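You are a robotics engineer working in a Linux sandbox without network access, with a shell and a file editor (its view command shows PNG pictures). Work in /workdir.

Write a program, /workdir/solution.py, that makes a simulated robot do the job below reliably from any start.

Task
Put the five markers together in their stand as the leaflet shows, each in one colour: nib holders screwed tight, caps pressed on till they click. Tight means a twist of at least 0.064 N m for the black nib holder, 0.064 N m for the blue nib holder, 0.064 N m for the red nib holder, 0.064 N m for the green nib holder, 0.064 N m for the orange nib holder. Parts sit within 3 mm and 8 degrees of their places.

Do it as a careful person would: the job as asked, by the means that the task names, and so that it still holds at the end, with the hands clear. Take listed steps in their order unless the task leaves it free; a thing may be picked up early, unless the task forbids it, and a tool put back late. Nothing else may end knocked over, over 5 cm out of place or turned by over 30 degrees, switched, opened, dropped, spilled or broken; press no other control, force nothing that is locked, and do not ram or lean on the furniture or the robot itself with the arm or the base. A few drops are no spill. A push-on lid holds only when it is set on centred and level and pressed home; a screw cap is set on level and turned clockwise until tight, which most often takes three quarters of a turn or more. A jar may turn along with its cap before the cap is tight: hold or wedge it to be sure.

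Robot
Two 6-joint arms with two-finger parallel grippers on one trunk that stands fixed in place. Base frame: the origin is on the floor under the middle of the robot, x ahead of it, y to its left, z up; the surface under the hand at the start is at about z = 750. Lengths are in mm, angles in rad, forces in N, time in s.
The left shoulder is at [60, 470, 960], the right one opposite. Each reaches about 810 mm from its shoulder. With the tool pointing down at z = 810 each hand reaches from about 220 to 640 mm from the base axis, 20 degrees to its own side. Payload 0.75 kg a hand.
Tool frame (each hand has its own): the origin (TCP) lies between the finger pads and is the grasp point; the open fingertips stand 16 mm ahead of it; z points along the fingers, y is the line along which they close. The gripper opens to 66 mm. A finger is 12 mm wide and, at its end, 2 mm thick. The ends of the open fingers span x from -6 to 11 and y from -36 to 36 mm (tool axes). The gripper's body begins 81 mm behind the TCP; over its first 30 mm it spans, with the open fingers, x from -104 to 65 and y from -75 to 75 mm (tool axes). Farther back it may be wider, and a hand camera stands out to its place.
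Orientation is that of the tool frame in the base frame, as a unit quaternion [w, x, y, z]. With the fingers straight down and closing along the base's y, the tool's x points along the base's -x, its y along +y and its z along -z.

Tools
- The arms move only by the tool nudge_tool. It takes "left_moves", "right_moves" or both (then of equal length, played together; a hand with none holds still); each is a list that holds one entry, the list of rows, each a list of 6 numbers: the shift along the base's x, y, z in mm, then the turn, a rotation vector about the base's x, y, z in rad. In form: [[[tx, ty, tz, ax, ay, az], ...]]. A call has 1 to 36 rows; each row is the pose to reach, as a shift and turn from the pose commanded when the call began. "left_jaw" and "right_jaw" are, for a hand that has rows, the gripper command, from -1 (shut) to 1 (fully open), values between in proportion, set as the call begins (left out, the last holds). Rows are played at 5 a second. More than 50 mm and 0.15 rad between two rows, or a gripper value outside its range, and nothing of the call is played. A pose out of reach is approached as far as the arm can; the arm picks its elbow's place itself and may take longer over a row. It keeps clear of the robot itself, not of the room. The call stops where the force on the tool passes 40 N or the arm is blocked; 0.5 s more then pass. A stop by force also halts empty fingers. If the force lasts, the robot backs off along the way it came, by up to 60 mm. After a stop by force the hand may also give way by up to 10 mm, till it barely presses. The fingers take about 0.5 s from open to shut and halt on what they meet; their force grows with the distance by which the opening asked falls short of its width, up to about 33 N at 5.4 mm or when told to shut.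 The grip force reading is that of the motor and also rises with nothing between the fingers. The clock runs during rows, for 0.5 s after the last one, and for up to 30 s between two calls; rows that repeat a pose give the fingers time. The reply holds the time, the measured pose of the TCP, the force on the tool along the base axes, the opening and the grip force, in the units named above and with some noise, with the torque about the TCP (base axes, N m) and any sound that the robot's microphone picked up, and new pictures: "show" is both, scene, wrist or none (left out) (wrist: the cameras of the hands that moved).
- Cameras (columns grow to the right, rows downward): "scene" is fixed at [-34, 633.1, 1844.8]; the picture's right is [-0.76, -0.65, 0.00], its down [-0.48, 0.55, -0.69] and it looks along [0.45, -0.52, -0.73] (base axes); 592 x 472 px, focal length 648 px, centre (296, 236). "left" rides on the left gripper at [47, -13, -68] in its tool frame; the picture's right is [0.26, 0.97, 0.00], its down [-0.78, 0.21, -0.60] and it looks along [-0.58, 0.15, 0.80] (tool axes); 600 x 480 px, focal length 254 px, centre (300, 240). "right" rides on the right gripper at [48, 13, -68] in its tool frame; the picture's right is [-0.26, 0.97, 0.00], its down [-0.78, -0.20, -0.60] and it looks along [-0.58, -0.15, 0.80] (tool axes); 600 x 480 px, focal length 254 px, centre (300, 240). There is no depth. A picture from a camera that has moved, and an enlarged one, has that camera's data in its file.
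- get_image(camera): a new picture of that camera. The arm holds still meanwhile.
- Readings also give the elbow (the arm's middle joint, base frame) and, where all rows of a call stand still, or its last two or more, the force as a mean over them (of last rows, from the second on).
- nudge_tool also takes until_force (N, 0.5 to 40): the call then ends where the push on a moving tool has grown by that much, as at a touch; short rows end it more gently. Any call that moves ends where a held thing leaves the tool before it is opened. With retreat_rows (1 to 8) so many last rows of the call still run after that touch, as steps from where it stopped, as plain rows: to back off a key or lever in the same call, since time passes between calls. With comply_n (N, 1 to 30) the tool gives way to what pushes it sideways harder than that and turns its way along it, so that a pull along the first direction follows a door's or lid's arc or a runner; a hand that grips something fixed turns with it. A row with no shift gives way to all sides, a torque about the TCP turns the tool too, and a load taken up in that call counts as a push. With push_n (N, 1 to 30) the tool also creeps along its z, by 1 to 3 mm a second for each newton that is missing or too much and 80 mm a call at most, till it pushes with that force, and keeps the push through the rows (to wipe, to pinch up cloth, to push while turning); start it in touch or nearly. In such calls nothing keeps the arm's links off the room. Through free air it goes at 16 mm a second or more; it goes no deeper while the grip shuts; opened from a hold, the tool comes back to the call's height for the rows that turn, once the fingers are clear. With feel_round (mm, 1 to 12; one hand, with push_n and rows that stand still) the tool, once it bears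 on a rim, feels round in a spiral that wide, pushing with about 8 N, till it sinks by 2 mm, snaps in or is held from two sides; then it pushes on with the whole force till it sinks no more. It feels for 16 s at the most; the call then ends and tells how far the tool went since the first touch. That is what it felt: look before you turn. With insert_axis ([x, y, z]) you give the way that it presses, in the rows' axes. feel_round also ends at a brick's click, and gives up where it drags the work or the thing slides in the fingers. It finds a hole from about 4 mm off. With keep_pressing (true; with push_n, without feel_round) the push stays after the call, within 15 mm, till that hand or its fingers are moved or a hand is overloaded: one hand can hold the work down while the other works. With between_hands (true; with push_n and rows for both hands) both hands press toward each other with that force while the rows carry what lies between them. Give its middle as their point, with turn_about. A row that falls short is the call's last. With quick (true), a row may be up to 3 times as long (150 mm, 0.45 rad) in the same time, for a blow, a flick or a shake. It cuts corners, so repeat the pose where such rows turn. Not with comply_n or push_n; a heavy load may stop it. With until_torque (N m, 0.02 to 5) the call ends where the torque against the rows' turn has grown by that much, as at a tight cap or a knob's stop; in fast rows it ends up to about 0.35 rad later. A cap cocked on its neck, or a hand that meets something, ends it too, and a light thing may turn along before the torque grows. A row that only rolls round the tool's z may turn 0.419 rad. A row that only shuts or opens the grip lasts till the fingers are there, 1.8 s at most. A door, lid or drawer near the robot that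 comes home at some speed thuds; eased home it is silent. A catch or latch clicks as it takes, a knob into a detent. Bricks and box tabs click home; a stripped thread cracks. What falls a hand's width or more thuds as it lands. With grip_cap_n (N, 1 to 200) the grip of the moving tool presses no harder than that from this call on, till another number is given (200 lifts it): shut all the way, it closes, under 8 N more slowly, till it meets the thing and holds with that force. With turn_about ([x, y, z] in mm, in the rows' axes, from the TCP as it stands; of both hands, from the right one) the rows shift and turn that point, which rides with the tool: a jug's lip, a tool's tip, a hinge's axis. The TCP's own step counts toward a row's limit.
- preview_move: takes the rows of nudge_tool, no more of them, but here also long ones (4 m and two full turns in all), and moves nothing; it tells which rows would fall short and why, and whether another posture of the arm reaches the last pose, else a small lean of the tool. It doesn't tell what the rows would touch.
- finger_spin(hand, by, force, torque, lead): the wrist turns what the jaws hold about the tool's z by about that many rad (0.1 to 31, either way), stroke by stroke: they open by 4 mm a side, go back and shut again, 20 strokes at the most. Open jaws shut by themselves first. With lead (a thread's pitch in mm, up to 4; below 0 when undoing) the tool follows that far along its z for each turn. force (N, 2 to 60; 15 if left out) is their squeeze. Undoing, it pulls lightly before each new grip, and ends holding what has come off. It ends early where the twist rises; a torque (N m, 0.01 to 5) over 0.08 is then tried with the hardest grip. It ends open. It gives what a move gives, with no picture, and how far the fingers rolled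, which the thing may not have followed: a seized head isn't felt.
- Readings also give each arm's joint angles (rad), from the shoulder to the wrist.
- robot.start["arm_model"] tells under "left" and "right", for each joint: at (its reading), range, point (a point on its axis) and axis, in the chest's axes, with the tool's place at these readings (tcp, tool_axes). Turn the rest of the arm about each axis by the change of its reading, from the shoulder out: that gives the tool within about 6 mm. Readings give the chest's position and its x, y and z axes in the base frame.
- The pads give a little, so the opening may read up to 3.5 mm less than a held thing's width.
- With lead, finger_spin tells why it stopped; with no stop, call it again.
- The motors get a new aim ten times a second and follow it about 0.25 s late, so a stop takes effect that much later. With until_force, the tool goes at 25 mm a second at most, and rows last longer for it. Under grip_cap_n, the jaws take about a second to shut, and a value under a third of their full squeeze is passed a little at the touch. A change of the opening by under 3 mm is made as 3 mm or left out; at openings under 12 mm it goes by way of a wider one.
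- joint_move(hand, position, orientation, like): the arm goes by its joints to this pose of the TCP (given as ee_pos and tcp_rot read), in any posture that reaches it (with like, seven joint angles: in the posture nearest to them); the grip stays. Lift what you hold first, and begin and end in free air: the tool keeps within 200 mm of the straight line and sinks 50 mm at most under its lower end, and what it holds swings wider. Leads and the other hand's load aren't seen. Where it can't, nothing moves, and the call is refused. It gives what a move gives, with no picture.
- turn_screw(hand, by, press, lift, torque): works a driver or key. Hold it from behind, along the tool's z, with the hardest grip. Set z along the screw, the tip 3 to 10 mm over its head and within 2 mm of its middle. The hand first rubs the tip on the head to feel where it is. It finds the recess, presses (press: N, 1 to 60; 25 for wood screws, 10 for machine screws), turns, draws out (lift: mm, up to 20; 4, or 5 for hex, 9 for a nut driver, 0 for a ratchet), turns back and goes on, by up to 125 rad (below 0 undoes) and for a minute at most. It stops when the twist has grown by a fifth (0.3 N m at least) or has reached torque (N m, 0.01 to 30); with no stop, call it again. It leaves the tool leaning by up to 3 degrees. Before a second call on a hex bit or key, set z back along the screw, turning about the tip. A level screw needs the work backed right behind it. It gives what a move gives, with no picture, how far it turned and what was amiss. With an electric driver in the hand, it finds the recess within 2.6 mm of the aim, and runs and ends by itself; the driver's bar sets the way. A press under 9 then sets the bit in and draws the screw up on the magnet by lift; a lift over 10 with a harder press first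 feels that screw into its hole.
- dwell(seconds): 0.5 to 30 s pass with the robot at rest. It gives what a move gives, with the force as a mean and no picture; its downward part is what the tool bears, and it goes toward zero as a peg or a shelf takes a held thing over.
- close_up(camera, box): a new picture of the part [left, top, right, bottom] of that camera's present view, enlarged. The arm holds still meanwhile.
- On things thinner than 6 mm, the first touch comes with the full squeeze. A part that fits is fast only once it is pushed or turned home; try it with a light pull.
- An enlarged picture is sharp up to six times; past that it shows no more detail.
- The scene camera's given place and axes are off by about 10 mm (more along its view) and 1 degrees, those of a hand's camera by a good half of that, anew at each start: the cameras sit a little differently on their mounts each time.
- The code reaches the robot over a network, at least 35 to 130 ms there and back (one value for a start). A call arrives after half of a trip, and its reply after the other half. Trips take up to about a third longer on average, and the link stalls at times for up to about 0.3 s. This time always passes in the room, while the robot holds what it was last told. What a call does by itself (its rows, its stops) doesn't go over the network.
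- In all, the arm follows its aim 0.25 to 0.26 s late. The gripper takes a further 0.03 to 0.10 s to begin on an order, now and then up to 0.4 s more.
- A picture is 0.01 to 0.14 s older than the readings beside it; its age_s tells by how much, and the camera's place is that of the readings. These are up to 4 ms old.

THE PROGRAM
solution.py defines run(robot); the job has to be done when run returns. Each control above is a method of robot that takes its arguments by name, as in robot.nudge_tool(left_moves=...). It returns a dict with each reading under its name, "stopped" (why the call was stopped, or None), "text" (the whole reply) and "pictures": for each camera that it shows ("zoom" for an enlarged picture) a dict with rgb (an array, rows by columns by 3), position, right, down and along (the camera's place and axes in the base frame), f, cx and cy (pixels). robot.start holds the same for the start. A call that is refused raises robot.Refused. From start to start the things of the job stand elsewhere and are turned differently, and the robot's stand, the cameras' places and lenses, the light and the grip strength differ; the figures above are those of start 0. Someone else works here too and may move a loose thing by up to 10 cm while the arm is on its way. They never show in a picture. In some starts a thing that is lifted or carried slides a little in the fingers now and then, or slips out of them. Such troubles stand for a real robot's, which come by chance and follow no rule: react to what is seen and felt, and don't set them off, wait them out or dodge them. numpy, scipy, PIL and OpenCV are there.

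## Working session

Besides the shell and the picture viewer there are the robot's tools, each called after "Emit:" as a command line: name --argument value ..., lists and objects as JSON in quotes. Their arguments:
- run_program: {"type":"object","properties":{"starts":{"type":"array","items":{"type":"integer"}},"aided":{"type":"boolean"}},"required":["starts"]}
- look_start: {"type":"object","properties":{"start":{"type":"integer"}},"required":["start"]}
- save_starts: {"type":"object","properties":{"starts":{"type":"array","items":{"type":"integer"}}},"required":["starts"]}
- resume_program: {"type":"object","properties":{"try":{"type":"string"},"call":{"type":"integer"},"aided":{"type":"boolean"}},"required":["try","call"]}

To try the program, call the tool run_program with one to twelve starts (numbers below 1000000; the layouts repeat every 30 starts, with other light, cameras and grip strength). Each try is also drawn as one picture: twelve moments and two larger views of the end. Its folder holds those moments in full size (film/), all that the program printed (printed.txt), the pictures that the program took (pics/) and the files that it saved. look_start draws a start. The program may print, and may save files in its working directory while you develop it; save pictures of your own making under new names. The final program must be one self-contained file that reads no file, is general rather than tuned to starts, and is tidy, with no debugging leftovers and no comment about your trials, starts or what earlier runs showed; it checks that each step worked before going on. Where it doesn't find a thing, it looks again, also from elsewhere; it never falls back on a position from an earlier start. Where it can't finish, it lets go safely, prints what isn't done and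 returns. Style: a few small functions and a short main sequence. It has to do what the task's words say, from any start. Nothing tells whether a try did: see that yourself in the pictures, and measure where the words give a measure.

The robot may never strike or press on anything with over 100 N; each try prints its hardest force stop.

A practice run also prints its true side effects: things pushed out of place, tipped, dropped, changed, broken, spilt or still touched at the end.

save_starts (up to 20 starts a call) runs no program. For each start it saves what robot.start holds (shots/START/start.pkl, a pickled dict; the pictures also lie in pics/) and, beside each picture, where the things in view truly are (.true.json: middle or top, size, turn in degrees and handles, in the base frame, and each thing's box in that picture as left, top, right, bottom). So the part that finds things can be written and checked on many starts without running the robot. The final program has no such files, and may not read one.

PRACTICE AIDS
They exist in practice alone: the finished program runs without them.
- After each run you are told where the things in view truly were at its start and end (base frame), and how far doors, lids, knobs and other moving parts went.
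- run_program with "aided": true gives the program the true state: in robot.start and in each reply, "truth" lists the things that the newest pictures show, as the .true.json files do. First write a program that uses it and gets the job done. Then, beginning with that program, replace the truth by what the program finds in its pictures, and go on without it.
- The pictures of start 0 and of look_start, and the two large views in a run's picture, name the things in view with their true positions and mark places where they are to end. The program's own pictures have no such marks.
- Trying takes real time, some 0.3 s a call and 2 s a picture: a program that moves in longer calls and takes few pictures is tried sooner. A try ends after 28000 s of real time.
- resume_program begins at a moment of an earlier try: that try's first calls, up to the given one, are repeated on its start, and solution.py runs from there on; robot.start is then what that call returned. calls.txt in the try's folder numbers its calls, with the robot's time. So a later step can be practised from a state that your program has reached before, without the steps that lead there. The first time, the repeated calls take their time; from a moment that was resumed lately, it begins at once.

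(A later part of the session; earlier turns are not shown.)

```bash
cd /workdir && cat build.sh && wc -l src/*.py && cat src/g_hands.py
```

```text
#!/bin/bash
cd /workdir; if [ -n "$1" ]; then cat src/*.py dev/hook.py "$@" > solution.py; else cat src/*.py > solution.py; fi; python -m py_compile solution.py
   84 src/a_geo.py
  215 src/b_arm.py
  107 src/c_view.py
  124 src/d_stand.py
  271 src/e_parts.py
  319 src/f_bench.py
  426 src/g_hands.py
 1546 total
# ---------------------------------------------------------------- choosing grasps

PINCH = np.array([3.0, 0.0, 6.0])  # the point between the finger pads that is put on a part's axis
TILTS = np.r_[15, 25:71:5, 90, 110, 130, -50:-131:-20] * DEG
FAR_TILTS = np.r_[35, 40, 45:56:1.25, 60] * DEG
RISE, HOVER = 60.0, 24.0
REGRASP_COST = {"barrel": 1.0, "cartridge": 1.5, "nib holder": 0.5, "cap": 0.5}


def firm_grasp(part, tilt):
    """Tool pose or poses in a part's frame. Steep fingers take it higher up, so that their tips clear low things."""
    return shift(np.multiply.outer(GRIP_HEIGHT[part.kind] + 8 * np.cos(tilt), Z)) @ pointing(0, tilt) @ shift(-PINCH)


def all_grasps(part):
    """The firm grasps, and some with the fingertips at its top, which reach farther."""
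    by_top = shift(TOP_HEIGHT[part.kind] * Z) @ pointing(0, FAR_TILTS) @ shift(-PINCH - 6 * Z)
    return np.vstack([firm_grasp(part, TILTS), by_top])


def spins(part, step=10):
    """Turns about its length that leave a part looking the same."""
    return turn(Z, np.arange(0, 360, 90 if part.kind == "barrel" else step) * DEG)


def shortening(part, pose, tools):
    """How far tools must draw back for their fingertips to clear what the part rests on."""
    tips = np.vstack([finger_points(part.opening, side)[:6] for side in (-1, 1)])
    under = apply(pose, part.shape.hull)[:, 2].min() + 1 - apply(tools, tips)[..., 2].min(-1)
    return np.maximum(under, 0) / np.maximum(-tools[..., 2, 2], 0.1)


def awkwardness(bench, arm, part, pose, tools, rise=RISE, margin=0):
    """A cost for each tool pose round a part in a pose; infinite where the arm cannot take it."""
    short = shortening(part, pose, tools)
    tools = tools @ shift(-short[..., None] * Z)
    q, raised = arm.joints_for(tools), arm.joints_for(shift(rise * Z) @ tools)
    room, elbow = np.minimum(joint_room(q), joint_room(raised)), np.minimum(q[..., 2], raised[..., 2])
    good = (room > 0) & (short < 9) & (tools[..., 2, 2] < -0.3) & (abs(q - raised).max(-1) < 0.9)
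    gap = np.full(room.shape, -9.0)
    stacked = [other for other in bench.parts if norm((other.pose - pose)[:2, 3]) < 8]
    if good.any():
        gap[good] = bench.clearance(arm, *arm.balls(q[good], part.opening, loaded=False), [part, *stacked]) - margin
    repeats = sum(np.exp(-norm((tools - tool) / (0.6, 0.6, 0.6, 150), axis=(-2, -1)) ** 2) for tool in part.mishaps)
    cost = (12 / (abs(gap + 3) + 0.1) + 0.1 / (abs(room) + 0.05) + np.interp(elbow, (0.33, 0.5, 0.75), (3, 1, 0))
            + short / 5 + abs(tools[..., 2, 2] + 0.85) + 0.1 * abs(q[..., 3]) + repeats)
    return np.where(gap > -2, cost, np.inf)


def free_spot(bench, part):
    """A clear place on the table that both arms reach well or, for a part set aside, one on its own side."""
    middle = np.mean([arm.shoulder for arm in bench.arms], axis=0) * (1, 1, 0) + 270 * X
    if part.aside:
        middle[1] = 240 * bench.nearest(part.middle).side
    offsets = plan_grid(60, 100, 10, 0).reshape(-1, 3)
    return middle + offsets[np.argmax(np.minimum(bench.gaps(middle + offsets, [part]), 90) - 0.4 * norm(offsets, axis=1))]


def stops(bench, part):
    """Poses to put a part in (its place in the stand first), what it costs to get it there from each,
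    and what each pose costs with each arm's grasps."""
    rests = np.vstack([resting_poses(part.kind, False)[::2], resting_poses(part.kind, True)[::3]])
    poses = [bench.socket(part, SEAT), *shift(free_spot(bench, part)) @ rests]
    costs = np.hstack([stop_costs(bench, arm, part, poses, all_grasps(part), 15).min(2) for arm in bench.arms])
    extra = REGRASP_COST[part.kind] + 3 * (rests[:, 2, 2] < 0.5)
    onward = np.r_[0, np.full(len(rests), np.inf)]
    for _ in range(2):
        onward[1:] = extra + (costs[1:] + (costs + onward[:, None]).min(0)).min(1)
    return poses, np.r_[np.inf, extra] if part.aside else onward, costs


def stop_costs(bench, arm, part, poses, grasps, step):
    """Awkwardness for each pose, grasp and spin. Into the stand a part goes only held firmly, in its hand's sight."""
    rises = [max(RISE, MOUTH[part.kind] - SEAT[part.kind] + HOVER)] + [RISE] * (len(poses) - 1)
    costs = np.array([awkwardness(bench, arm, part, pose, pose @ spins(part, step) @ grasps[:, None], rise)
                      for pose, rise in zip(poses, rises)])
    by_top = apply(grasps, PINCH[None])[:, 0, 2] > GRIP_HEIGHT[part.kind] + 15
    costs[:, by_top] += 2.5
    costs[0, by_top | (grasps[:, 2, 0] > 0)] = np.inf
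    return costs


def pick_costs(bench, part):
    """Awkwardness for each arm, grasp and spin, and those tool poses in the part's frame."""
    grasps = spins(part, 5) @ all_grasps(part)[:, None]
    return np.array([awkwardness(bench, arm, part, part.pose, part.pose @ grasps) for arm in bench.arms]), grasps


def cheapest(costs):
    if np.isinf(np.min(costs)):
        raise Hopeless("no arm can get at it")
    return np.unravel_index(np.argmin(costs), np.shape(costs))


def choose_grasp(bench, part):
    """The arm and the tool's pose in the part's frame with which it gets to the stand most easily."""
    _, onward, put_costs = stops(bench, part)
    costs, grasps = pick_costs(bench, part)
    arm, grasp, spin = cheapest(costs + (put_costs + onward[:, None]).min(0).reshape(len(costs), -1, 1))
    return bench.arms[arm], grasps[grasp, spin]


def choose_stop(bench, arm):
    """The pose to put the load in, and whether that is its place in the stand."""
    poses, onward, _ = stops(bench, arm.load)
    stop, spin = cheapest(stop_costs(bench, arm, arm.load, poses, inv(arm.grip)[None], 5)[:, 0] + onward[:, None])
    return poses[stop] @ spins(arm.load, 5)[spin], stop == 0


def choose_stroke(bench, part):
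    """The arm and the tool's poses in the part's frame for a long, easy clockwise turn."""
    best = -np.inf, None, None
    for arm, tilt in itertools.product(bench.arms, TILTS[:9]):
        grasps = shift(-4 * Z) @ turn(Z, np.arange(360, -180, -7.5) * DEG) @ firm_grasp(part, tilt)
        costs = awkwardness(bench, arm, part, part.pose, part.pose @ grasps, margin=4)
        costs[1:][abs(np.diff(arm.joints_for(part.pose @ grasps), axis=0)).max(1) > 0.4] = np.inf
        for first, count in itertools.product(range(48), range(4, 25)):
            worth = np.log(count) - 0.7 * costs[first:first + count].max()
            if worth > best[0]:
                best = worth, arm, grasps[first:first + count]
    if best[1] is None:
        raise Hopeless("no arm can turn it")
    return best[1:]


# ---------------------------------------------------------------- taking and placing

def lose(bench, part, why):
    bench.parts.remove(part)
    raise Trouble(why)


def reach_for(bench, arm, part, held):
    """Put the open fingers round a resting part, following it by eye; `held` is the tool's pose in its frame."""
    bench.park(bench.other(arm))
    steepness, views = -(part.pose @ held)[2, 2], []  # a flat hand sees the part only from lower down
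    bench.go(arm, shift((HOVER + (RISE - HOVER) * steepness) * Z) @ part.pose @ held, part.opening)
    for again in (False, True):
        if again:
            arm.move(shift(HOVER * Z) @ part.pose @ held, 15)
        views.append(arm.look(part.surround))
        if not follow(views, part):
            lose(bench, part, "it is not where it was")
    tool = part.pose @ held @ shift(-shortening(part, part.pose, part.pose @ held) * Z)
    if not arm.descend(tool, PINCH):
        short = -arm.miss(tool, PINCH)[2]
        if short < 8:  # a fingertip is on something low beside it
            tool = shift((short + 0.5) * Z) @ tool
            arm.descend(tool, PINCH)
    if norm(arm.miss(tool, PINCH)) > 5:
        lose(bench, part, "the fingers did not get round it")


def squeeze(arm, part, force=200):
    """Shut the fingers; says whether they hold something that can be the part."""
    arm.set_jaws(0, force)
    return 7 < arm.opening < 2 * part.shape.radius + 2


def let_go(arm, part):
    arm.load = None
    arm.set_jaws(part.opening)
    arm.move(shift(RISE * Z) @ arm.tool, 15)


def pick(bench, part):
    arm, held = choose_grasp(bench, part)
    reach_for(bench, arm, part, held)
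    if not squeeze(arm, part):
        lose(bench, part, "the fingers missed it")
    offset = arm.miss(part.pose @ held, PINCH) @ arm.tool[:3, :3] * (1, 0, 1)  # the fingers centre it between them
    arm.load, arm.grip, arm.tries = part, shift(offset) @ inv(held), 0
    arm.move(shift(45 * Z) @ arm.tool, 9)


def watch(bench, arm, mouth):
    """Pictures of the load over a mouth, from its own hand and from the side by the other hand."""
    helper, spot = bench.other(arm), mouth[:3, 3]
    points = spot + box_corners(18, 18, arm.load.shape.length + HOVER + 45) - 45 * Z
    options, cameras = bench.views_of(helper, points, 200, 340)
    eyes = cameras[:, :3, 3]
    sights, own = unit(eyes - spot), unit((arm.camera(arm.motors, arm.errors)[:3, 3] - spot) * (1, 1, 0))
    costs = 3 * (sights @ own) ** 2 + 3 * abs(sights[:, 2] - 0.45) + 0.3 * abs(options - helper.joints).sum(1)
    costs += sum(bench.blocked(helper, eyes, spot + height * Z) for height in (0, HOVER + 10))
    bench.go_to_best(helper, options, costs)
    side = helper.look(points)
    views = [arm.look(points), side]
    for finger in (-1, 1):
        side.hide(apply(arm.tool, finger_points(arm.opening, finger)))
    return views


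def fit_mouth(bench, part, views, mouth):
    """Line the views up on what is to take a part; returns the mouth's pose as they show it."""
    under = Stand(bench.stand)
    if part.kind != "barrel":
        under = Part("nib holder" if part.kind == "cap" else "barrel", part.colour, None)
        under.pose = bench.socket(under, HOME)
    before = under.pose
    if fit_part(views, under, under.play((0.5, 0.5, 0.1), 0.02), 4, 1.5, align=True, among=bench.parts) < 0.4:
        raise Trouble("its place is not where it was")
    return under.pose @ inv(before) @ mouth


def fit_load(arm, views, slack):
    """Measure how the load sits in the fingers now; says whether that is much as it was thought to."""
    part, trials = arm.load, []
    for slide, swing in itertools.product((0, -6, 6, -12, -18), (0, -0.12, 0.12, -0.25, 0.25)):
        trial = part.at(shift(slide * Z) @ arm.tool @ shift(PINCH) @ turn(Y, swing) @ shift(-PINCH) @ arm.grip)
        trials.append((sureness(views, trial, fit_part(views, trial, trial.play(2, 0.05), 4, slack)), trial.pose))
        if trials[-1][0] > 0.6:
            break
    if part.kind == "cap":
        trial = part.at(flipped(trial))
        trials.append((sureness(views, trial, fit_part(views, trial, trial.play(2, 0.05), 4, slack)) - 0.05, trial.pose))
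    score, pose = max(trials, key=lambda trial: trial[0])
    if score < 0.45:
        raise Trouble("it was not made out in the fingers")
    slip = step_between(part.pose, pose)
    part.pose, arm.grip = pose, inv(arm.tool) @ pose
    return norm(slip[:3]) < 10 and norm(slip[3:]) < 0.12


def hover(bench, arm, pose):
    """Bring the load over a pose; returns pictures of it there."""
    bench.go(arm, shift(HOVER * Z) @ pose @ inv(arm.grip))
    arm.load.pose = arm.tool @ arm.grip
    return watch(bench, arm, pose)


def set_down(bench, arm, pose):
    if not fit_load(arm, hover(bench, arm, pose), (0.01, 2)):
        return
    arm.descend(shift(2 * Z) @ pose @ inv(arm.grip), arm.grip[:3, 3])
    arm.shove(-4 * Z)
    arm.load.pose, arm.load.aside = pose, False
    let_go(arm, arm.load)


def insert(bench, arm, pose):
    """Put the load into or onto what takes it."""
    part = arm.load
    depth = MOUTH[part.kind] - SEAT[part.kind]
    views = hover(bench, arm, shift(depth * Z) @ pose)
    mouth = fit_mouth(bench, part, views, shift(depth * Z) @ pose)
    if not fit_load(arm, views, 0.01):
        return
    foot, tool = arm.grip[:3, 3], mouth @ inv(arm.grip)
    if not (arm.descend(shift(Z) @ tool, foot) and arm.lower(shift(-3 * Z) @ tool, foot)
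            and arm.lower(shift((2 - depth) * Z) @ tool, foot, 3 + depth / 10)):
        raise Trouble("it did not go in")
    arm.shove(-5 * Z)
    part.pose = pose if part.kind == "nib holder" else shift((HOME[part.kind] - SEAT[part.kind]) * Z) @ pose
    if part.kind == "cap":
        press(arm, part)
    let_go(arm, part)


def unload(bench, arm):
    """Set the load down on a free spot, leaning just as it does now."""
    part, pose = arm.load, arm.tool @ arm.grip
    lowest = min(apply(pose, part.shape.hull), key=lambda point: point[2])
    poses = shift(free_spot(bench, part)) @ turn(Z, np.arange(0, 360, 10) * DEG) @ shift(-lowest) @ pose
    part.pose = poses[np.argmin(awkwardness(bench, arm, part, poses[0], poses @ inv(arm.grip)))]
    bench.go(arm, shift(RISE * Z) @ part.pose @ inv(arm.grip))
    arm.lower(part.pose @ inv(arm.grip), PINCH, 5)
    let_go(arm, part)


def put(bench, arm):
    """Put the load in its place in the stand, or down on the table for a better grasp."""
    arm.tries += 1
    if arm.tries > 4:
        unload(bench, arm)
        return
    if arm.tries > 1:
        find_stand(bench)
    pose, final = choose_stop(bench, arm)
    (insert if final else set_down)(bench, arm, pose)


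# ---------------------------------------------------------------- screwing and pressing

TWIST, SCREW_GRIP = 0.1, 26  # N m at which a stroke ends; N with which the fingers slip only well above that


def press(arm, part):
    """Push the cap in the fingers down until it is heard to click."""
    tool = arm.tool
    for _ in range(16):
        part.fast = any(sound in str(arm.reply.get("heard")) for sound in ("snap", "click"))
        if part.fast or arm.force[2] > 32:
            break
        arm.sink(tool, PINCH, 4)


def screw(bench, part):
    """Turn a nib holder clockwise, stroke by stroke, until it withstands the twist twice running."""
    part.pose = shift((SEAT[part.kind] - 2 - part.pose[2, 3]) * Z) @ part.pose
    arm, grasps = choose_stroke(bench, part)
    reach_for(bench, arm, part, grasps[0])
    part.pose = moved(np.eye(4), np.r_[part.pose[:2, 3], HOME[part.kind], 0, 0, step_between(np.eye(4), part.pose)[5]])
    stroke, stalls = arm.joints_for(shift(2 * Z) @ part.pose @ grasps), 0
    for _ in range(2 + 220 // len(stroke)):
        if not squeeze(arm, part, SCREW_GRIP):
            raise Trouble("the fingers missed it")
        arm.travel(stroke[1:], press=3, until_torque=TWIST)
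        stalls = stalls + 1 if arm.twisted else 0
        arm.set_jaws(part.opening)
        part.fast = stalls == 2
        if part.fast:
            break
        arm.travel(stroke[np.argmin(norm(stroke - arm.joints, axis=1))::-1])
        if norm(arm.miss(arm.tool_at(stroke[0]), PINCH) / (5, 5, 8)) > 1:
            raise Trouble("the hand did not get back round it")
        arm.aim = (arm.aim + arm.motors) / 2
    let_go(arm, part)


def fasten(bench, part):
    if part.kind == "nib holder":
        screw(bench, part)
    else:
        arm, held = choose_grasp(bench, part)
        reach_for(bench, arm, part, held)
        if squeeze(arm, part):
            press(arm, part)
        let_go(arm, part)


def check(bench, part):
    """See that a part sits in its place."""
    height = height_over_place(bench, part)
    if height is None:
        lose(bench, part, "it is not in its place")
    part.done = height < LEEWAY[part.kind]
    part.fast = part.done


# ---------------------------------------------------------------- the job

def recover(bench):
    """After a step that failed: note what the fingers have lost, and get the hands out of the way."""
    for arm in bench.arms:
        with contextlib.suppress(Trouble):
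            arm.rest()
            if arm.load:
                arm.load.pose = arm.tool @ arm.grip
                if not squeeze(arm, arm.load):
                    bench.parts.remove(arm.load)
                    arm.load = None
            if not arm.load and arm.opening < 25:
                arm.set_jaws(max(arm.opening, 12) + 14)
            if arm.tool[2, 3] < 190:
                arm.move(shift(45 * Z) @ arm.tool, 12)
            arm.unlock()


def next_step(bench, part):
    """Do what brings a part nearer to its place, whatever state it is in."""
    holders = [arm for arm in bench.arms if arm.load is part]
    if holders:
        put(bench, holders[0])
    elif part not in bench.parts:
        search(bench, part)
    elif not bench.in_stand(part):
        pick(bench, part)
    elif not part.fast:
        fasten(bench, part)
    else:
        check(bench, part)


def attempt(bench, step, *arguments):
    """Take a step, and recover if it fails; says whether it worked."""
    try:
        step(bench, *arguments)
    except Trouble:
        recover(bench)
        return False
    return True


def work_on(bench, part, aside=False):
    """Bring one part to its place, or set it aside; in any case the hands end empty."""
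    part.aside = aside
    with contextlib.suppress(Hopeless):
        for _ in range(24):
            if part.aside == aside and not part.done and not attempt(bench, next_step, part):
                part.mishaps += [arm.tool for arm in bench.arms]
    for arm in bench.arms * 3:
        if arm.load:
            attempt(bench, unload, arm)


def gets_walled_in(bench, part, earlier):
    """Whether a part will be much harder to take once the earlier ones are in the stand."""
    later = copy.copy(bench)
    later.parts = [other.at(bench.socket(other, HOME)) if other in earlier else other for other in bench.parts]
    return pick_costs(later, part)[0].min() > pick_costs(bench, part)[0].min() + 2.5


def assemble(bench, parts):
    """The leaflet's steps in order. The middle socket comes first, so that the hands never reach over a taller marker."""
    parts.sort(key=lambda part: (list(SHAPES).index(part.kind), abs(bench.sockets[part.colour])))
    for part in parts:
        if part not in bench.parts:
            with contextlib.suppress(Hopeless):
                attempt(bench, search, part)
    for part in parts * 2:
        if part in bench.parts and gets_walled_in(bench, part, parts[:parts.index(part)]):
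            work_on(bench, part, aside=True)
    for part in parts * 2:
        if not part.done and all(other.done for other in parts[:parts.index(part)] if other.colour == part.colour):
            work_on(bench, part)


def run(robot):
    bench = Bench(robot)
    parts = [Part(kind, colour, np.eye(4)) for kind in SHAPES for colour in COLOURS]
    if any(attempt(bench, survey, parts) for _ in range(3)):
        assemble(bench, parts)
    for arm in bench.arms * 2:
        attempt(bench, Bench.park, arm)
    left = [str(part) for part in parts if not part.done]
    print("Not done: " + ", ".join(left) if left else "All five markers are assembled.")
```

```bash
cd /workdir && cat src/a_geo.py src/b_arm.py src/c_view.py
```

```text
import contextlib
import copy
import functools
import itertools

import cv2
import numpy as np
from numpy.linalg import inv, norm
from scipy.optimize import least_squares, linear_sum_assignment
from scipy.spatial.distance import cdist
from scipy.spatial.transform import Rotation

# ---------------------------------------------------------------- poses and kinematics

X, Y, Z = np.eye(3)
DEG = np.pi / 180
UPPER_ARM, FOREARM, HAND = 305.85, 300.0, 199.74
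ELBOW_OFFSET = np.array([0, 0.196, -0.196, 0, 0, 0])  # the upper arm is cranked
SHOULDERS = {"left": np.array([60.0, 470.0, 960.0]), "right": np.array([60.0, -470.0, 960.0])}
TABLE_MIDDLE = np.array([520.0, 0.0, 750.0])  # base frame: where the search for the stand begins


def shift(vector):
    """Pose or poses (4 x 4) that only shift."""
    vector = np.asarray(vector, float)
    pose = np.tile(np.eye(4), vector.shape[:-1] + (1, 1))
    pose[..., :3, 3] = vector
    return pose


def turn(axis, angle=1.0):
    """Pose or poses that only turn."""
    vector = np.multiply.outer(angle, axis)
    pose = shift(0 * vector)
    pose[..., :3, :3] = Rotation.from_rotvec(vector.reshape(-1, 3)).as_matrix().reshape(vector.shape + (3,))
    return pose


def apply(pose, points):
    return points @ np.swapaxes(pose[..., :3, :3], -1, -2) + pose[..., None, :3, 3]


def moved(pose, step):
    """The pose after a shift and a turn about its own origin, both in base axes."""
    return shift(pose[:3, 3] + step[..., :3]) @ turn(step[..., 3:6]) @ shift(-pose[:3, 3]) @ pose


def step_between(start, end):
    return np.r_[end[:3, 3] - start[:3, 3], Rotation.from_matrix(end[:3, :3] @ start[:3, :3].T).as_rotvec()]


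def unit(vectors):
    return vectors / np.maximum(norm(vectors, axis=-1, keepdims=True), 1e-9)


def forward(q):
    """Tool pose as seen from the shoulder."""
    return (turn(Z, q[..., 0]) @ turn(Y, q[..., 1]) @ shift(UPPER_ARM * Z) @ turn(Y, q[..., 2]) @ shift(FOREARM * Z)
            @ turn(Z, q[..., 3]) @ turn(Y, q[..., 4]) @ turn(Z, q[..., 5]) @ shift(HAND * Z))


def backward(tool):
    """Joints (elbow up) for a tool pose seen from the shoulder; the elbow is nearly straight if it is too far."""
    wrist = tool[..., :3, 3] - HAND * tool[..., :3, 2]
    far = norm(wrist, axis=-1)
    elbow = np.arccos(np.clip((far ** 2 - UPPER_ARM ** 2 - FOREARM ** 2) / (2 * UPPER_ARM * FOREARM), -1, 0.98))
    lean = np.arccos(wrist[..., 2] / far) - np.arctan2(FOREARM * np.sin(elbow), UPPER_ARM + FOREARM * np.cos(elbow))
    waist = np.arctan2(wrist[..., 1], wrist[..., 0])
    m = turn(Y, -lean - elbow) @ turn(Z, -waist) @ tool
    return np.stack([waist, lean, elbow, np.arctan2(m[..., 1, 2], m[..., 0, 2]),
                     np.arccos(np.clip(m[..., 2, 2], -1, 1)), np.arctan2(m[..., 2, 1], -m[..., 2, 0])], -1)


def jacobian(q):
    tools = forward(q + np.vstack([np.zeros(6), 1e-5 * np.eye(6)]))
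    return np.transpose([step_between(tools[0], tool) for tool in tools[1:]]) / 1e-5


def joint_room(q):
    """How far (rad) the joints are from their stops and from a straight elbow or wrist."""
    low, high = np.array([-2.0, -1.0, 0.33, -2.7, 0.25, -2.8]), np.array([2.0, 1.395, 2.6, 2.7, 2.0, 2.8])
    return np.minimum(q - low, high - q).min(-1)


# ---------------------------------------------------------------- the arms

FULL_OPENING = 66.0
FRICTION_LAG = np.array([3, 15, 7, 1, 1, 1]) / 1000  # rad by which a moving joint trails its command
STIFFNESS = np.array([150, 265, 227, 78, 80, 20]) * 1000.0  # N mm / rad
# Cuts through a finger: z, its span in x and its span in y beyond the opening.
FINGER = np.array([(-74, -23, 19, 7.5, 28), (-52, -30, 28, 7.5, 27), (-32, -22, 22, 5.5, 22), (16, -2, 8, 0, 1.5)])
# Balls (x, y, z, radius) round the gripper's rail, its two cameras and the wrist.
HAND_BALLS = np.array([(x, y, -88, 20) for x in (-12, 12) for y in range(-63, 64, 21)]
                      + [(51, y, -84, 27) for y in (-13, 13)] + [(x, 0, -112, 34) for x in (-92, -60)]
                      + [(0, 0, z, 45) for z in (-135, -170, -205)])


class Trouble(Exception):
    """A step did not work."""


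class Hopeless(Exception):
    """There is no way to go on with a part as things stand."""


def finger_points(opening, side):
    """Points on one finger in the tool frame."""
    cuts = [[np.interp(z, FINGER[:, 0], column) for column in FINGER.T] for z in (16, 8, 0, -10, -20, -32, -52, -74)]
    return np.array([(x, side * (opening / 2 + y), z) for z, x0, x1, y0, y1 in cuts
                     for x in np.linspace(x0, x1, 3) for y in (y0, y1)])


def row_count(start, end, pace):
    """Rows needed between two sets of joints at `pace` mm (or a three-hundredth of it in rad) a row."""
    tools = forward(np.linspace(start, end, 5))
    steps = np.array([step_between(a, b) for a, b in zip(tools, tools[1:])])
    return int(4 * max(norm(steps[:, :3], axis=1).max(), 330 * norm(steps[:, 3:], axis=1).max()) / pace) + 1


class Arm:
    """One arm. Joints and poses are the true ones: the readings put right by `errors`."""

    def __init__(self, robot, name):
        self.robot, self.name = robot, name
        self.side = 1 if name == "left" else -1
        self.signs = np.array([-self.side, 1, 1, -self.side, 1, -self.side])  # of the joints' readings
        self.errors = np.zeros(15)  # joint zeros, shoulder shift, camera shift and turn
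        self.grey = np.full(3, 128.0)  # the table's colour in this hand's pictures
        self.load = self.grip = None  # the part in the fingers and its pose in the tool frame
        self.tries = 0  # at putting that part somewhere
        self.read(robot.start)
        self.aim = self.motors  # what the motors were last told
        picture = robot.start["pictures"][name]
        camera = shift(picture["position"] - SHOULDERS[name])
        camera[:3, :3] = np.transpose([picture[axis] for axis in ("right", "down", "along")])
        self.mount = moved(np.eye(4), step_between(np.eye(4), inv(forward(self.motors)) @ camera))

    def call(self, name, **arguments):
        try:
            self.read(getattr(self.robot, name)(**arguments))
        except self.robot.Refused as refusal:
            raise Trouble(refusal) from None

    def read(self, reply):
        value = {key[len(self.name) + 1:]: v for key, v in reply.items() if key.startswith(self.name)}
        q = np.delete(value["joint angles"], 2) * self.signs + ELBOW_OFFSET
        miss = np.subtract(value["ee_pos"], SHOULDERS[self.name]) - forward(q)[:3, 3]
        self.motors = q + np.linalg.pinv(jacobian(q)[:3]) @ miss  # the TCP is read more finely than the joints
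        self.opening, self.force, self.reply = value["gripper_width"], np.array(value["force"]), reply

    @property
    def shoulder(self):
        return SHOULDERS[self.name] - TABLE_MIDDLE + self.errors[6:9]

    @property
    def joints(self):
        return self.motors + self.errors[:6]

    @property
    def tool(self):
        return self.tool_at(self.joints)

    @property
    def twisted(self):
        return "torque" in (self.reply["stopped"] or "")

    def tool_at(self, q):
        return shift(self.shoulder) @ forward(q)

    def joints_for(self, tool):
        return backward(shift(-self.shoulder) @ tool)

    def camera(self, motors, errors):
        zeros, shoulder, mount = np.split(errors, (6, 9), -1)
        return shift(SHOULDERS[self.name] - TABLE_MIDDLE + shoulder) @ forward(motors + zeros) @ moved(self.mount, mount)

    def miss(self, tool, point):
        """From a point of the tool to where it would be in the given pose."""
        return (apply(tool, point) - apply(self.tool, point))[0]

    def balls(self, q, opening, loaded=True):
        """Middles and radii of balls that cover the hand, its load and the forearm, for each row of joints."""
        points = [finger_points(opening, side) for side in (-1, 1)]
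        if self.load and loaded:
            points.append(apply(self.grip, self.load.shape.hull))
        balls = np.vstack([np.pad(np.vstack(points), ((0, 0), (0, 1))), HAND_BALLS])
        forearm = np.outer(-HAND - np.arange(40, FOREARM, 40), Z)
        middles = apply(self.tool_at(q), balls[:, :3]), apply(self.tool_at(q * (1, 1, 1, 0, 0, 0)), forearm)
        return np.concatenate(middles, -2), np.r_[balls[:, 3], np.full(len(forearm), 40)]

    def command(self, aims, opening=None, **options):
        """Send joint commands, one a row."""
        aims = np.vstack([self.aim, aims - self.errors[:6]])
        path = np.vstack([np.linspace(a, b, row_count(a, b, 48) + 1)[1:] for a, b in zip(aims, aims[1:])])
        if opening is not None:
            options[self.name + "_jaw"] = 2 * opening / FULL_OPENING - 1
        for piece in np.array_split(path, len(path) // 36 + 1):
            rows = [step_between(forward(self.aim), tool).tolist() for tool in forward(piece)]
            self.call("nudge_tool", **{self.name + "_moves": [rows]}, **options)
            if self.reply["stopped"] or "out of reach" in self.reply["text"]:
                self.aim = self.motors
                if self.twisted:
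                    return
                raise Trouble(self.reply["stopped"] or "a pose was out of reach")
            self.aim = piece[-1]

    def travel(self, path, press=0, rest=True, **options):
        """Follow joint targets, pressing down with so many N. Each joint is led by its friction until it is to rest."""
        way, aims = 0, []
        for before, q in zip([self.joints, *path], path):
            way = np.clip(way + (q - before) / 0.001, -1, 1)
            aims.append(q + way * FRICTION_LAG - (press * jacobian(q)[2] / STIFFNESS if press else 0))
        self.command(aims + [aims[-1], aims[-1] - way * FRICTION_LAG] * rest, **options)

    def move(self, tool, pace):
        """Go straight to a tool pose, `pace` mm a row."""
        step = step_between(self.tool, tool)
        count = int(max(norm(step[:3]), 300 * abs(self.joints_for(tool) - self.joints).max()) / pace) + 1
        path = self.joints_for(moved(self.tool, np.linspace(0, step, count + 1)[1:]))
        self.travel(np.unwrap([self.joints, *path], axis=0)[1:])

    def rest(self):
        """Let the arm come to rest, and take the command to be where it then is."""
        self.call("dwell", seconds=0.5)
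        self.aim = self.motors

    def shove(self, vector):
        """Add a shift to the command."""
        steps = np.linspace(0, vector, int(norm(vector) / 4.5) + 2)[1:]
        self.command(self.joints_for(shift(steps) @ self.tool_at(self.aim + self.errors[:6])))

    def elbow_way(self, tool):
        """The level direction that moves the elbow the same way as going down to a tool pose does."""
        wrist = apply(tool, -HAND * Z)[0] - self.shoulder
        return -np.sign(wrist[2]) * unit(wrist * (1, 1, 0))

    def sink(self, tool, point, step):
        """One step down, steering a point of the tool toward its place in a pose.

        It steers by shifts alone, since small turns are followed coarsely, and never reverses the elbow, which sticks.
        """
        steer, way = np.clip(0.5 * self.miss(tool, point), -1.2, 1.2) * (1, 1, 0), self.elbow_way(tool)
        wrist = apply(self.tool, -HAND * Z)[0] - self.shoulder
        steer -= way * min(steer @ way + step * abs(wrist[2]) / norm(wrist[:2]), 0)
        self.shove(steer - step * Z)

    def lower(self, tool, point, step=3):
        """Go on down until a point of the tool is as low as in the given pose; says whether nothing blocked it."""
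        asked = height = -self.miss(tool, point)[2]
        while 1 < height < asked + 12:
            down = np.clip(height, 2, step)
            self.sink(tool, point, down)
            asked, height = asked - down, -self.miss(tool, point)[2]
        return height <= 1

    def descend(self, tool, point):
        """Come down to a tool pose, on a slant that keeps the joints' slack taken up; says whether it got there."""
        sideways = unit(np.cross(Z, tool[:3, 3] - self.shoulder))
        slant = 2 * sideways + 3 * self.elbow_way(tool)
        if not self.load:  # open fingers have little room to either side of a part
            slant -= 0.6 * (slant @ tool[:3, 1]) * tool[:3, 1]
        start = self.joints_for(shift(17 * Z - slant) @ tool)
        run_up = np.array([3, 8, 8 * np.sign(self.elbow_way(tool) @ np.cross(Z, sideways)), 0, 0, 0]) / 1000
        self.travel([start - run_up, start - run_up, start], rest=False)
        return self.lower(tool, point)

    def unlock(self):
        """If the elbow or the wrist has passed through straight, bring it back by a move of the joints."""
        if min(self.joints[2], self.joints[4]) < 0.1:
            wrist = apply(self.tool, -HAND * Z)[0] - self.shoulder
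            q = backward(shift(0.8 * wrist + 150 * Z) @ turn(Z, self.joints[0]) @ turn(Y, np.pi - 0.5) @ shift(HAND * Z))
            like = np.insert((q - ELBOW_OFFSET) * self.signs, 2, 0)
            self.call("joint_move", hand=self.name, position=(SHOULDERS[self.name] + forward(q)[:3, 3]).tolist(),
                      orientation=np.roll(Rotation.from_matrix(forward(q)[:3, :3]).as_quat(), 1).tolist(), like=like.tolist())
            self.aim = self.motors

    def set_jaws(self, opening, squeeze=200):
        self.command([self.joints] * 3, opening, grip_cap_n=squeeze)

    def look(self, around=None):
        """A picture from the hand, enlarged to just take in the given points."""
        self.rest()
        camera = self.camera(self.motors, self.errors)
        if around is None:
            picture = self.robot.get_image(camera=self.name)["pictures"][self.name]
        else:
            whole = self.robot.start["pictures"][self.name]
            size = np.array(whole["rgb"].shape[1::-1])
            seen = np.clip(project(whole, apply(inv(camera), around)), 0, size)
            half = size * np.clip((np.ptp(seen, axis=0) / size).max(), 1 / 5, 1) / 2
            middle = np.clip((seen.min(0) + seen.max(0)) / 2, half, size - half)
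            box = np.r_[middle - half, middle + half].tolist()
            picture = self.robot.close_up(camera=self.name, box=box)["pictures"]["zoom"]
        view = View(picture, camera, self.motors, self.grey)
        for side in (-1, 1):
            view.hide(apply(self.tool, finger_points(self.opening, side)))
        return view


# ---------------------------------------------------------------- pictures and edge fitting

COLOURS = ("black", "blue", "red", "green", "orange")
# Middle and half width of each hue (degrees), and the saturation at which it begins to count.
HUES = {"blue": (218, 25, 0.17), "red": (356, 13, 0.13), "green": (125, 40, 0.09), "orange": (22, 11, 0.22)}


def project(picture, points):
    return points[..., :2] / np.maximum(points[..., 2:], 1.0) * picture["f"] + (picture["cx"], picture["cy"])


def sample(image, pixels):
    if not pixels.size:
        return np.zeros(pixels.shape[:-1] + image.shape[2:])
    flat = np.float32(np.clip(pixels, -9, 9999) - 0.5).reshape(-1, pixels.shape[-2], 2)
    return np.float32(cv2.remap(image, flat, None, cv2.INTER_LINEAR)).reshape(pixels.shape[:-1] + image.shape[2:])


def ramp(values, start, end):
    return np.clip((values - start) / (end - start), 0, 1)


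class View:
    """A picture with its camera's true pose. `free` is 1 where nothing known blocks the sight."""

    def __init__(self, picture, camera, motors, grey):
        self.picture, self.camera, self.motors, self.grey = picture, camera, motors, grey
        self.rgb = cv2.GaussianBlur(picture["rgb"], (0, 0), 0.7)
        self.free = np.pad(np.ones(np.subtract(self.rgb.shape[:2], 8), np.uint8), 4)

    def tints(self):
        """For each colour, a picture of how much (0 to 255) each pixel has it."""
        hue, saturation, value = cv2.split(cv2.cvtColor(np.float32(self.rgb / self.grey), cv2.COLOR_RGB2HSV))
        tints = {name: ramp(abs((hue - middle + 180) % 360 - 180), width + 3, width - 3)
                 * ramp(saturation, pale, pale + 0.18) * ramp(saturation * value, 0.04, 0.1)
                 for name, (middle, width, pale) in HUES.items()}
        tints["black"] = ramp(saturation * value, 0.15, 0.08) * ramp(value, 0.8, 0.35)
        return {name: np.uint8(255 * tint) for name, tint in tints.items()}

    def scale(self, point):
        """Pixels to the mm at a point."""
        return self.picture["f"] / norm(point - self.camera[:3, 3])

    def pixels(self, points):
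        return project(self.picture, apply(inv(self.camera), points))

    def hide(self, corners):
        hull = cv2.convexHull(np.int32(self.pixels(corners)))
        cv2.fillConvexPoly(self.free, hull, 0)
        cv2.polylines(self.free, [hull], True, 0, int(self.picture["f"] / 40))

    def trace(self, edges, pose):
        """Pixels and normals of edges (rows of point, direction, sign) on a thing posed in the camera's frame."""
        pixels = project(self.picture, apply(pose, edges[:, :3]))
        along = unit(project(self.picture, apply(pose, edges[:, :3] + 0.1 * edges[:, 3:6])) - pixels)
        return pixels, along[..., ::-1] * (-1, 1)

    def match(self, edges, pose, reach):
        """For each edge, the strongest step in the picture within `reach` pixels: (points, pixels, normals)."""
        pixels, normals = self.trace(edges, pose)
        steps = np.arange(-reach - 2, reach + 3)
        lines = pixels[:, None] + steps[:, None] * normals[:, None]
        profile = sum(sample(self.rgb, lines + k * normals[:, None, ::-1] * (1, -1)) for k in (-1, 0, 1)) / 3
        slope = profile[:, 2:] - profile[:, :-2]
        height = norm(slope, axis=2) * (edges[:, 6:7] * slope.sum(2) <= 0)
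        best = (height * np.exp(-0.5 * (steps[1:-1] / reach) ** 2))[:, 1:-1].argmax(1) + 1
        before, peak, after = (height[np.arange(len(best)), best + k] for k in (-1, 0, 1))
        offset = steps[best + 1] + 0.5 * (after - before) / np.maximum(2 * peak - before - after, 1e-6)
        found = pixels + offset[:, None] * normals
        good = (peak >= np.maximum(before, after)) & (peak > 8) & (sample(self.free, found) > 0.99)
        return edges[good, :3], found[good], normals[good]


def plan_grid(half_x, half_y, pitch, height):
    return np.dstack(np.meshgrid(np.arange(-half_x, half_x, pitch), np.arange(-half_y, half_y, pitch), height, indexing="ij"))


def table_colour(views):
    spots = [view.pixels(plan_grid(160, 400, 8, 0)) for view in views]
    return np.median(np.vstack([sample(view.rgb, at)[sample(view.free, at) > 0] for view, at in zip(views, spots)]), 0)


def fit(views, outline, place, guess, spread, reaches):
    """Adjust numbers so that a thing's outline meets the edges in the views.

    place(rows of numbers) is the thing's pose in each camera's frame; spread is how far the numbers may be from zero.
    Returns the numbers, the misses of the matched edges in pixels, and how many edges should have been seen.
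    """
    numbers, nudges = np.array(guess, float), np.vstack([0 * spread, np.diag(spread) / 100])
    for reach in reaches:
        misses, expected = [], 0
        for view, poses in zip(views, place((numbers + nudges)[:, None]).swapaxes(0, 1)):
            edges = outline(inv(poses[0])[:3, 3])
            expected += sample(view.free, view.trace(edges, poses[0])[0]).sum()
            points, found, normals = view.match(edges, poses[0], reach)
            misses.append(((project(view.picture, apply(poses, points)) - found) * normals).sum(2))
        first, *nudged = np.hstack(misses)
        miss, slopes = first, (nudged - first) * 100
        for _ in range(4):
            weighted = slopes * (2 / reach) ** 2 / (1 + (4 * miss / reach) ** 2)
            change = np.linalg.solve(weighted @ slopes.T + np.eye(len(spread)), weighted @ first + numbers / spread)
            miss = first - change @ slopes
        numbers = numbers - spread * change
    return numbers, miss, expected
```

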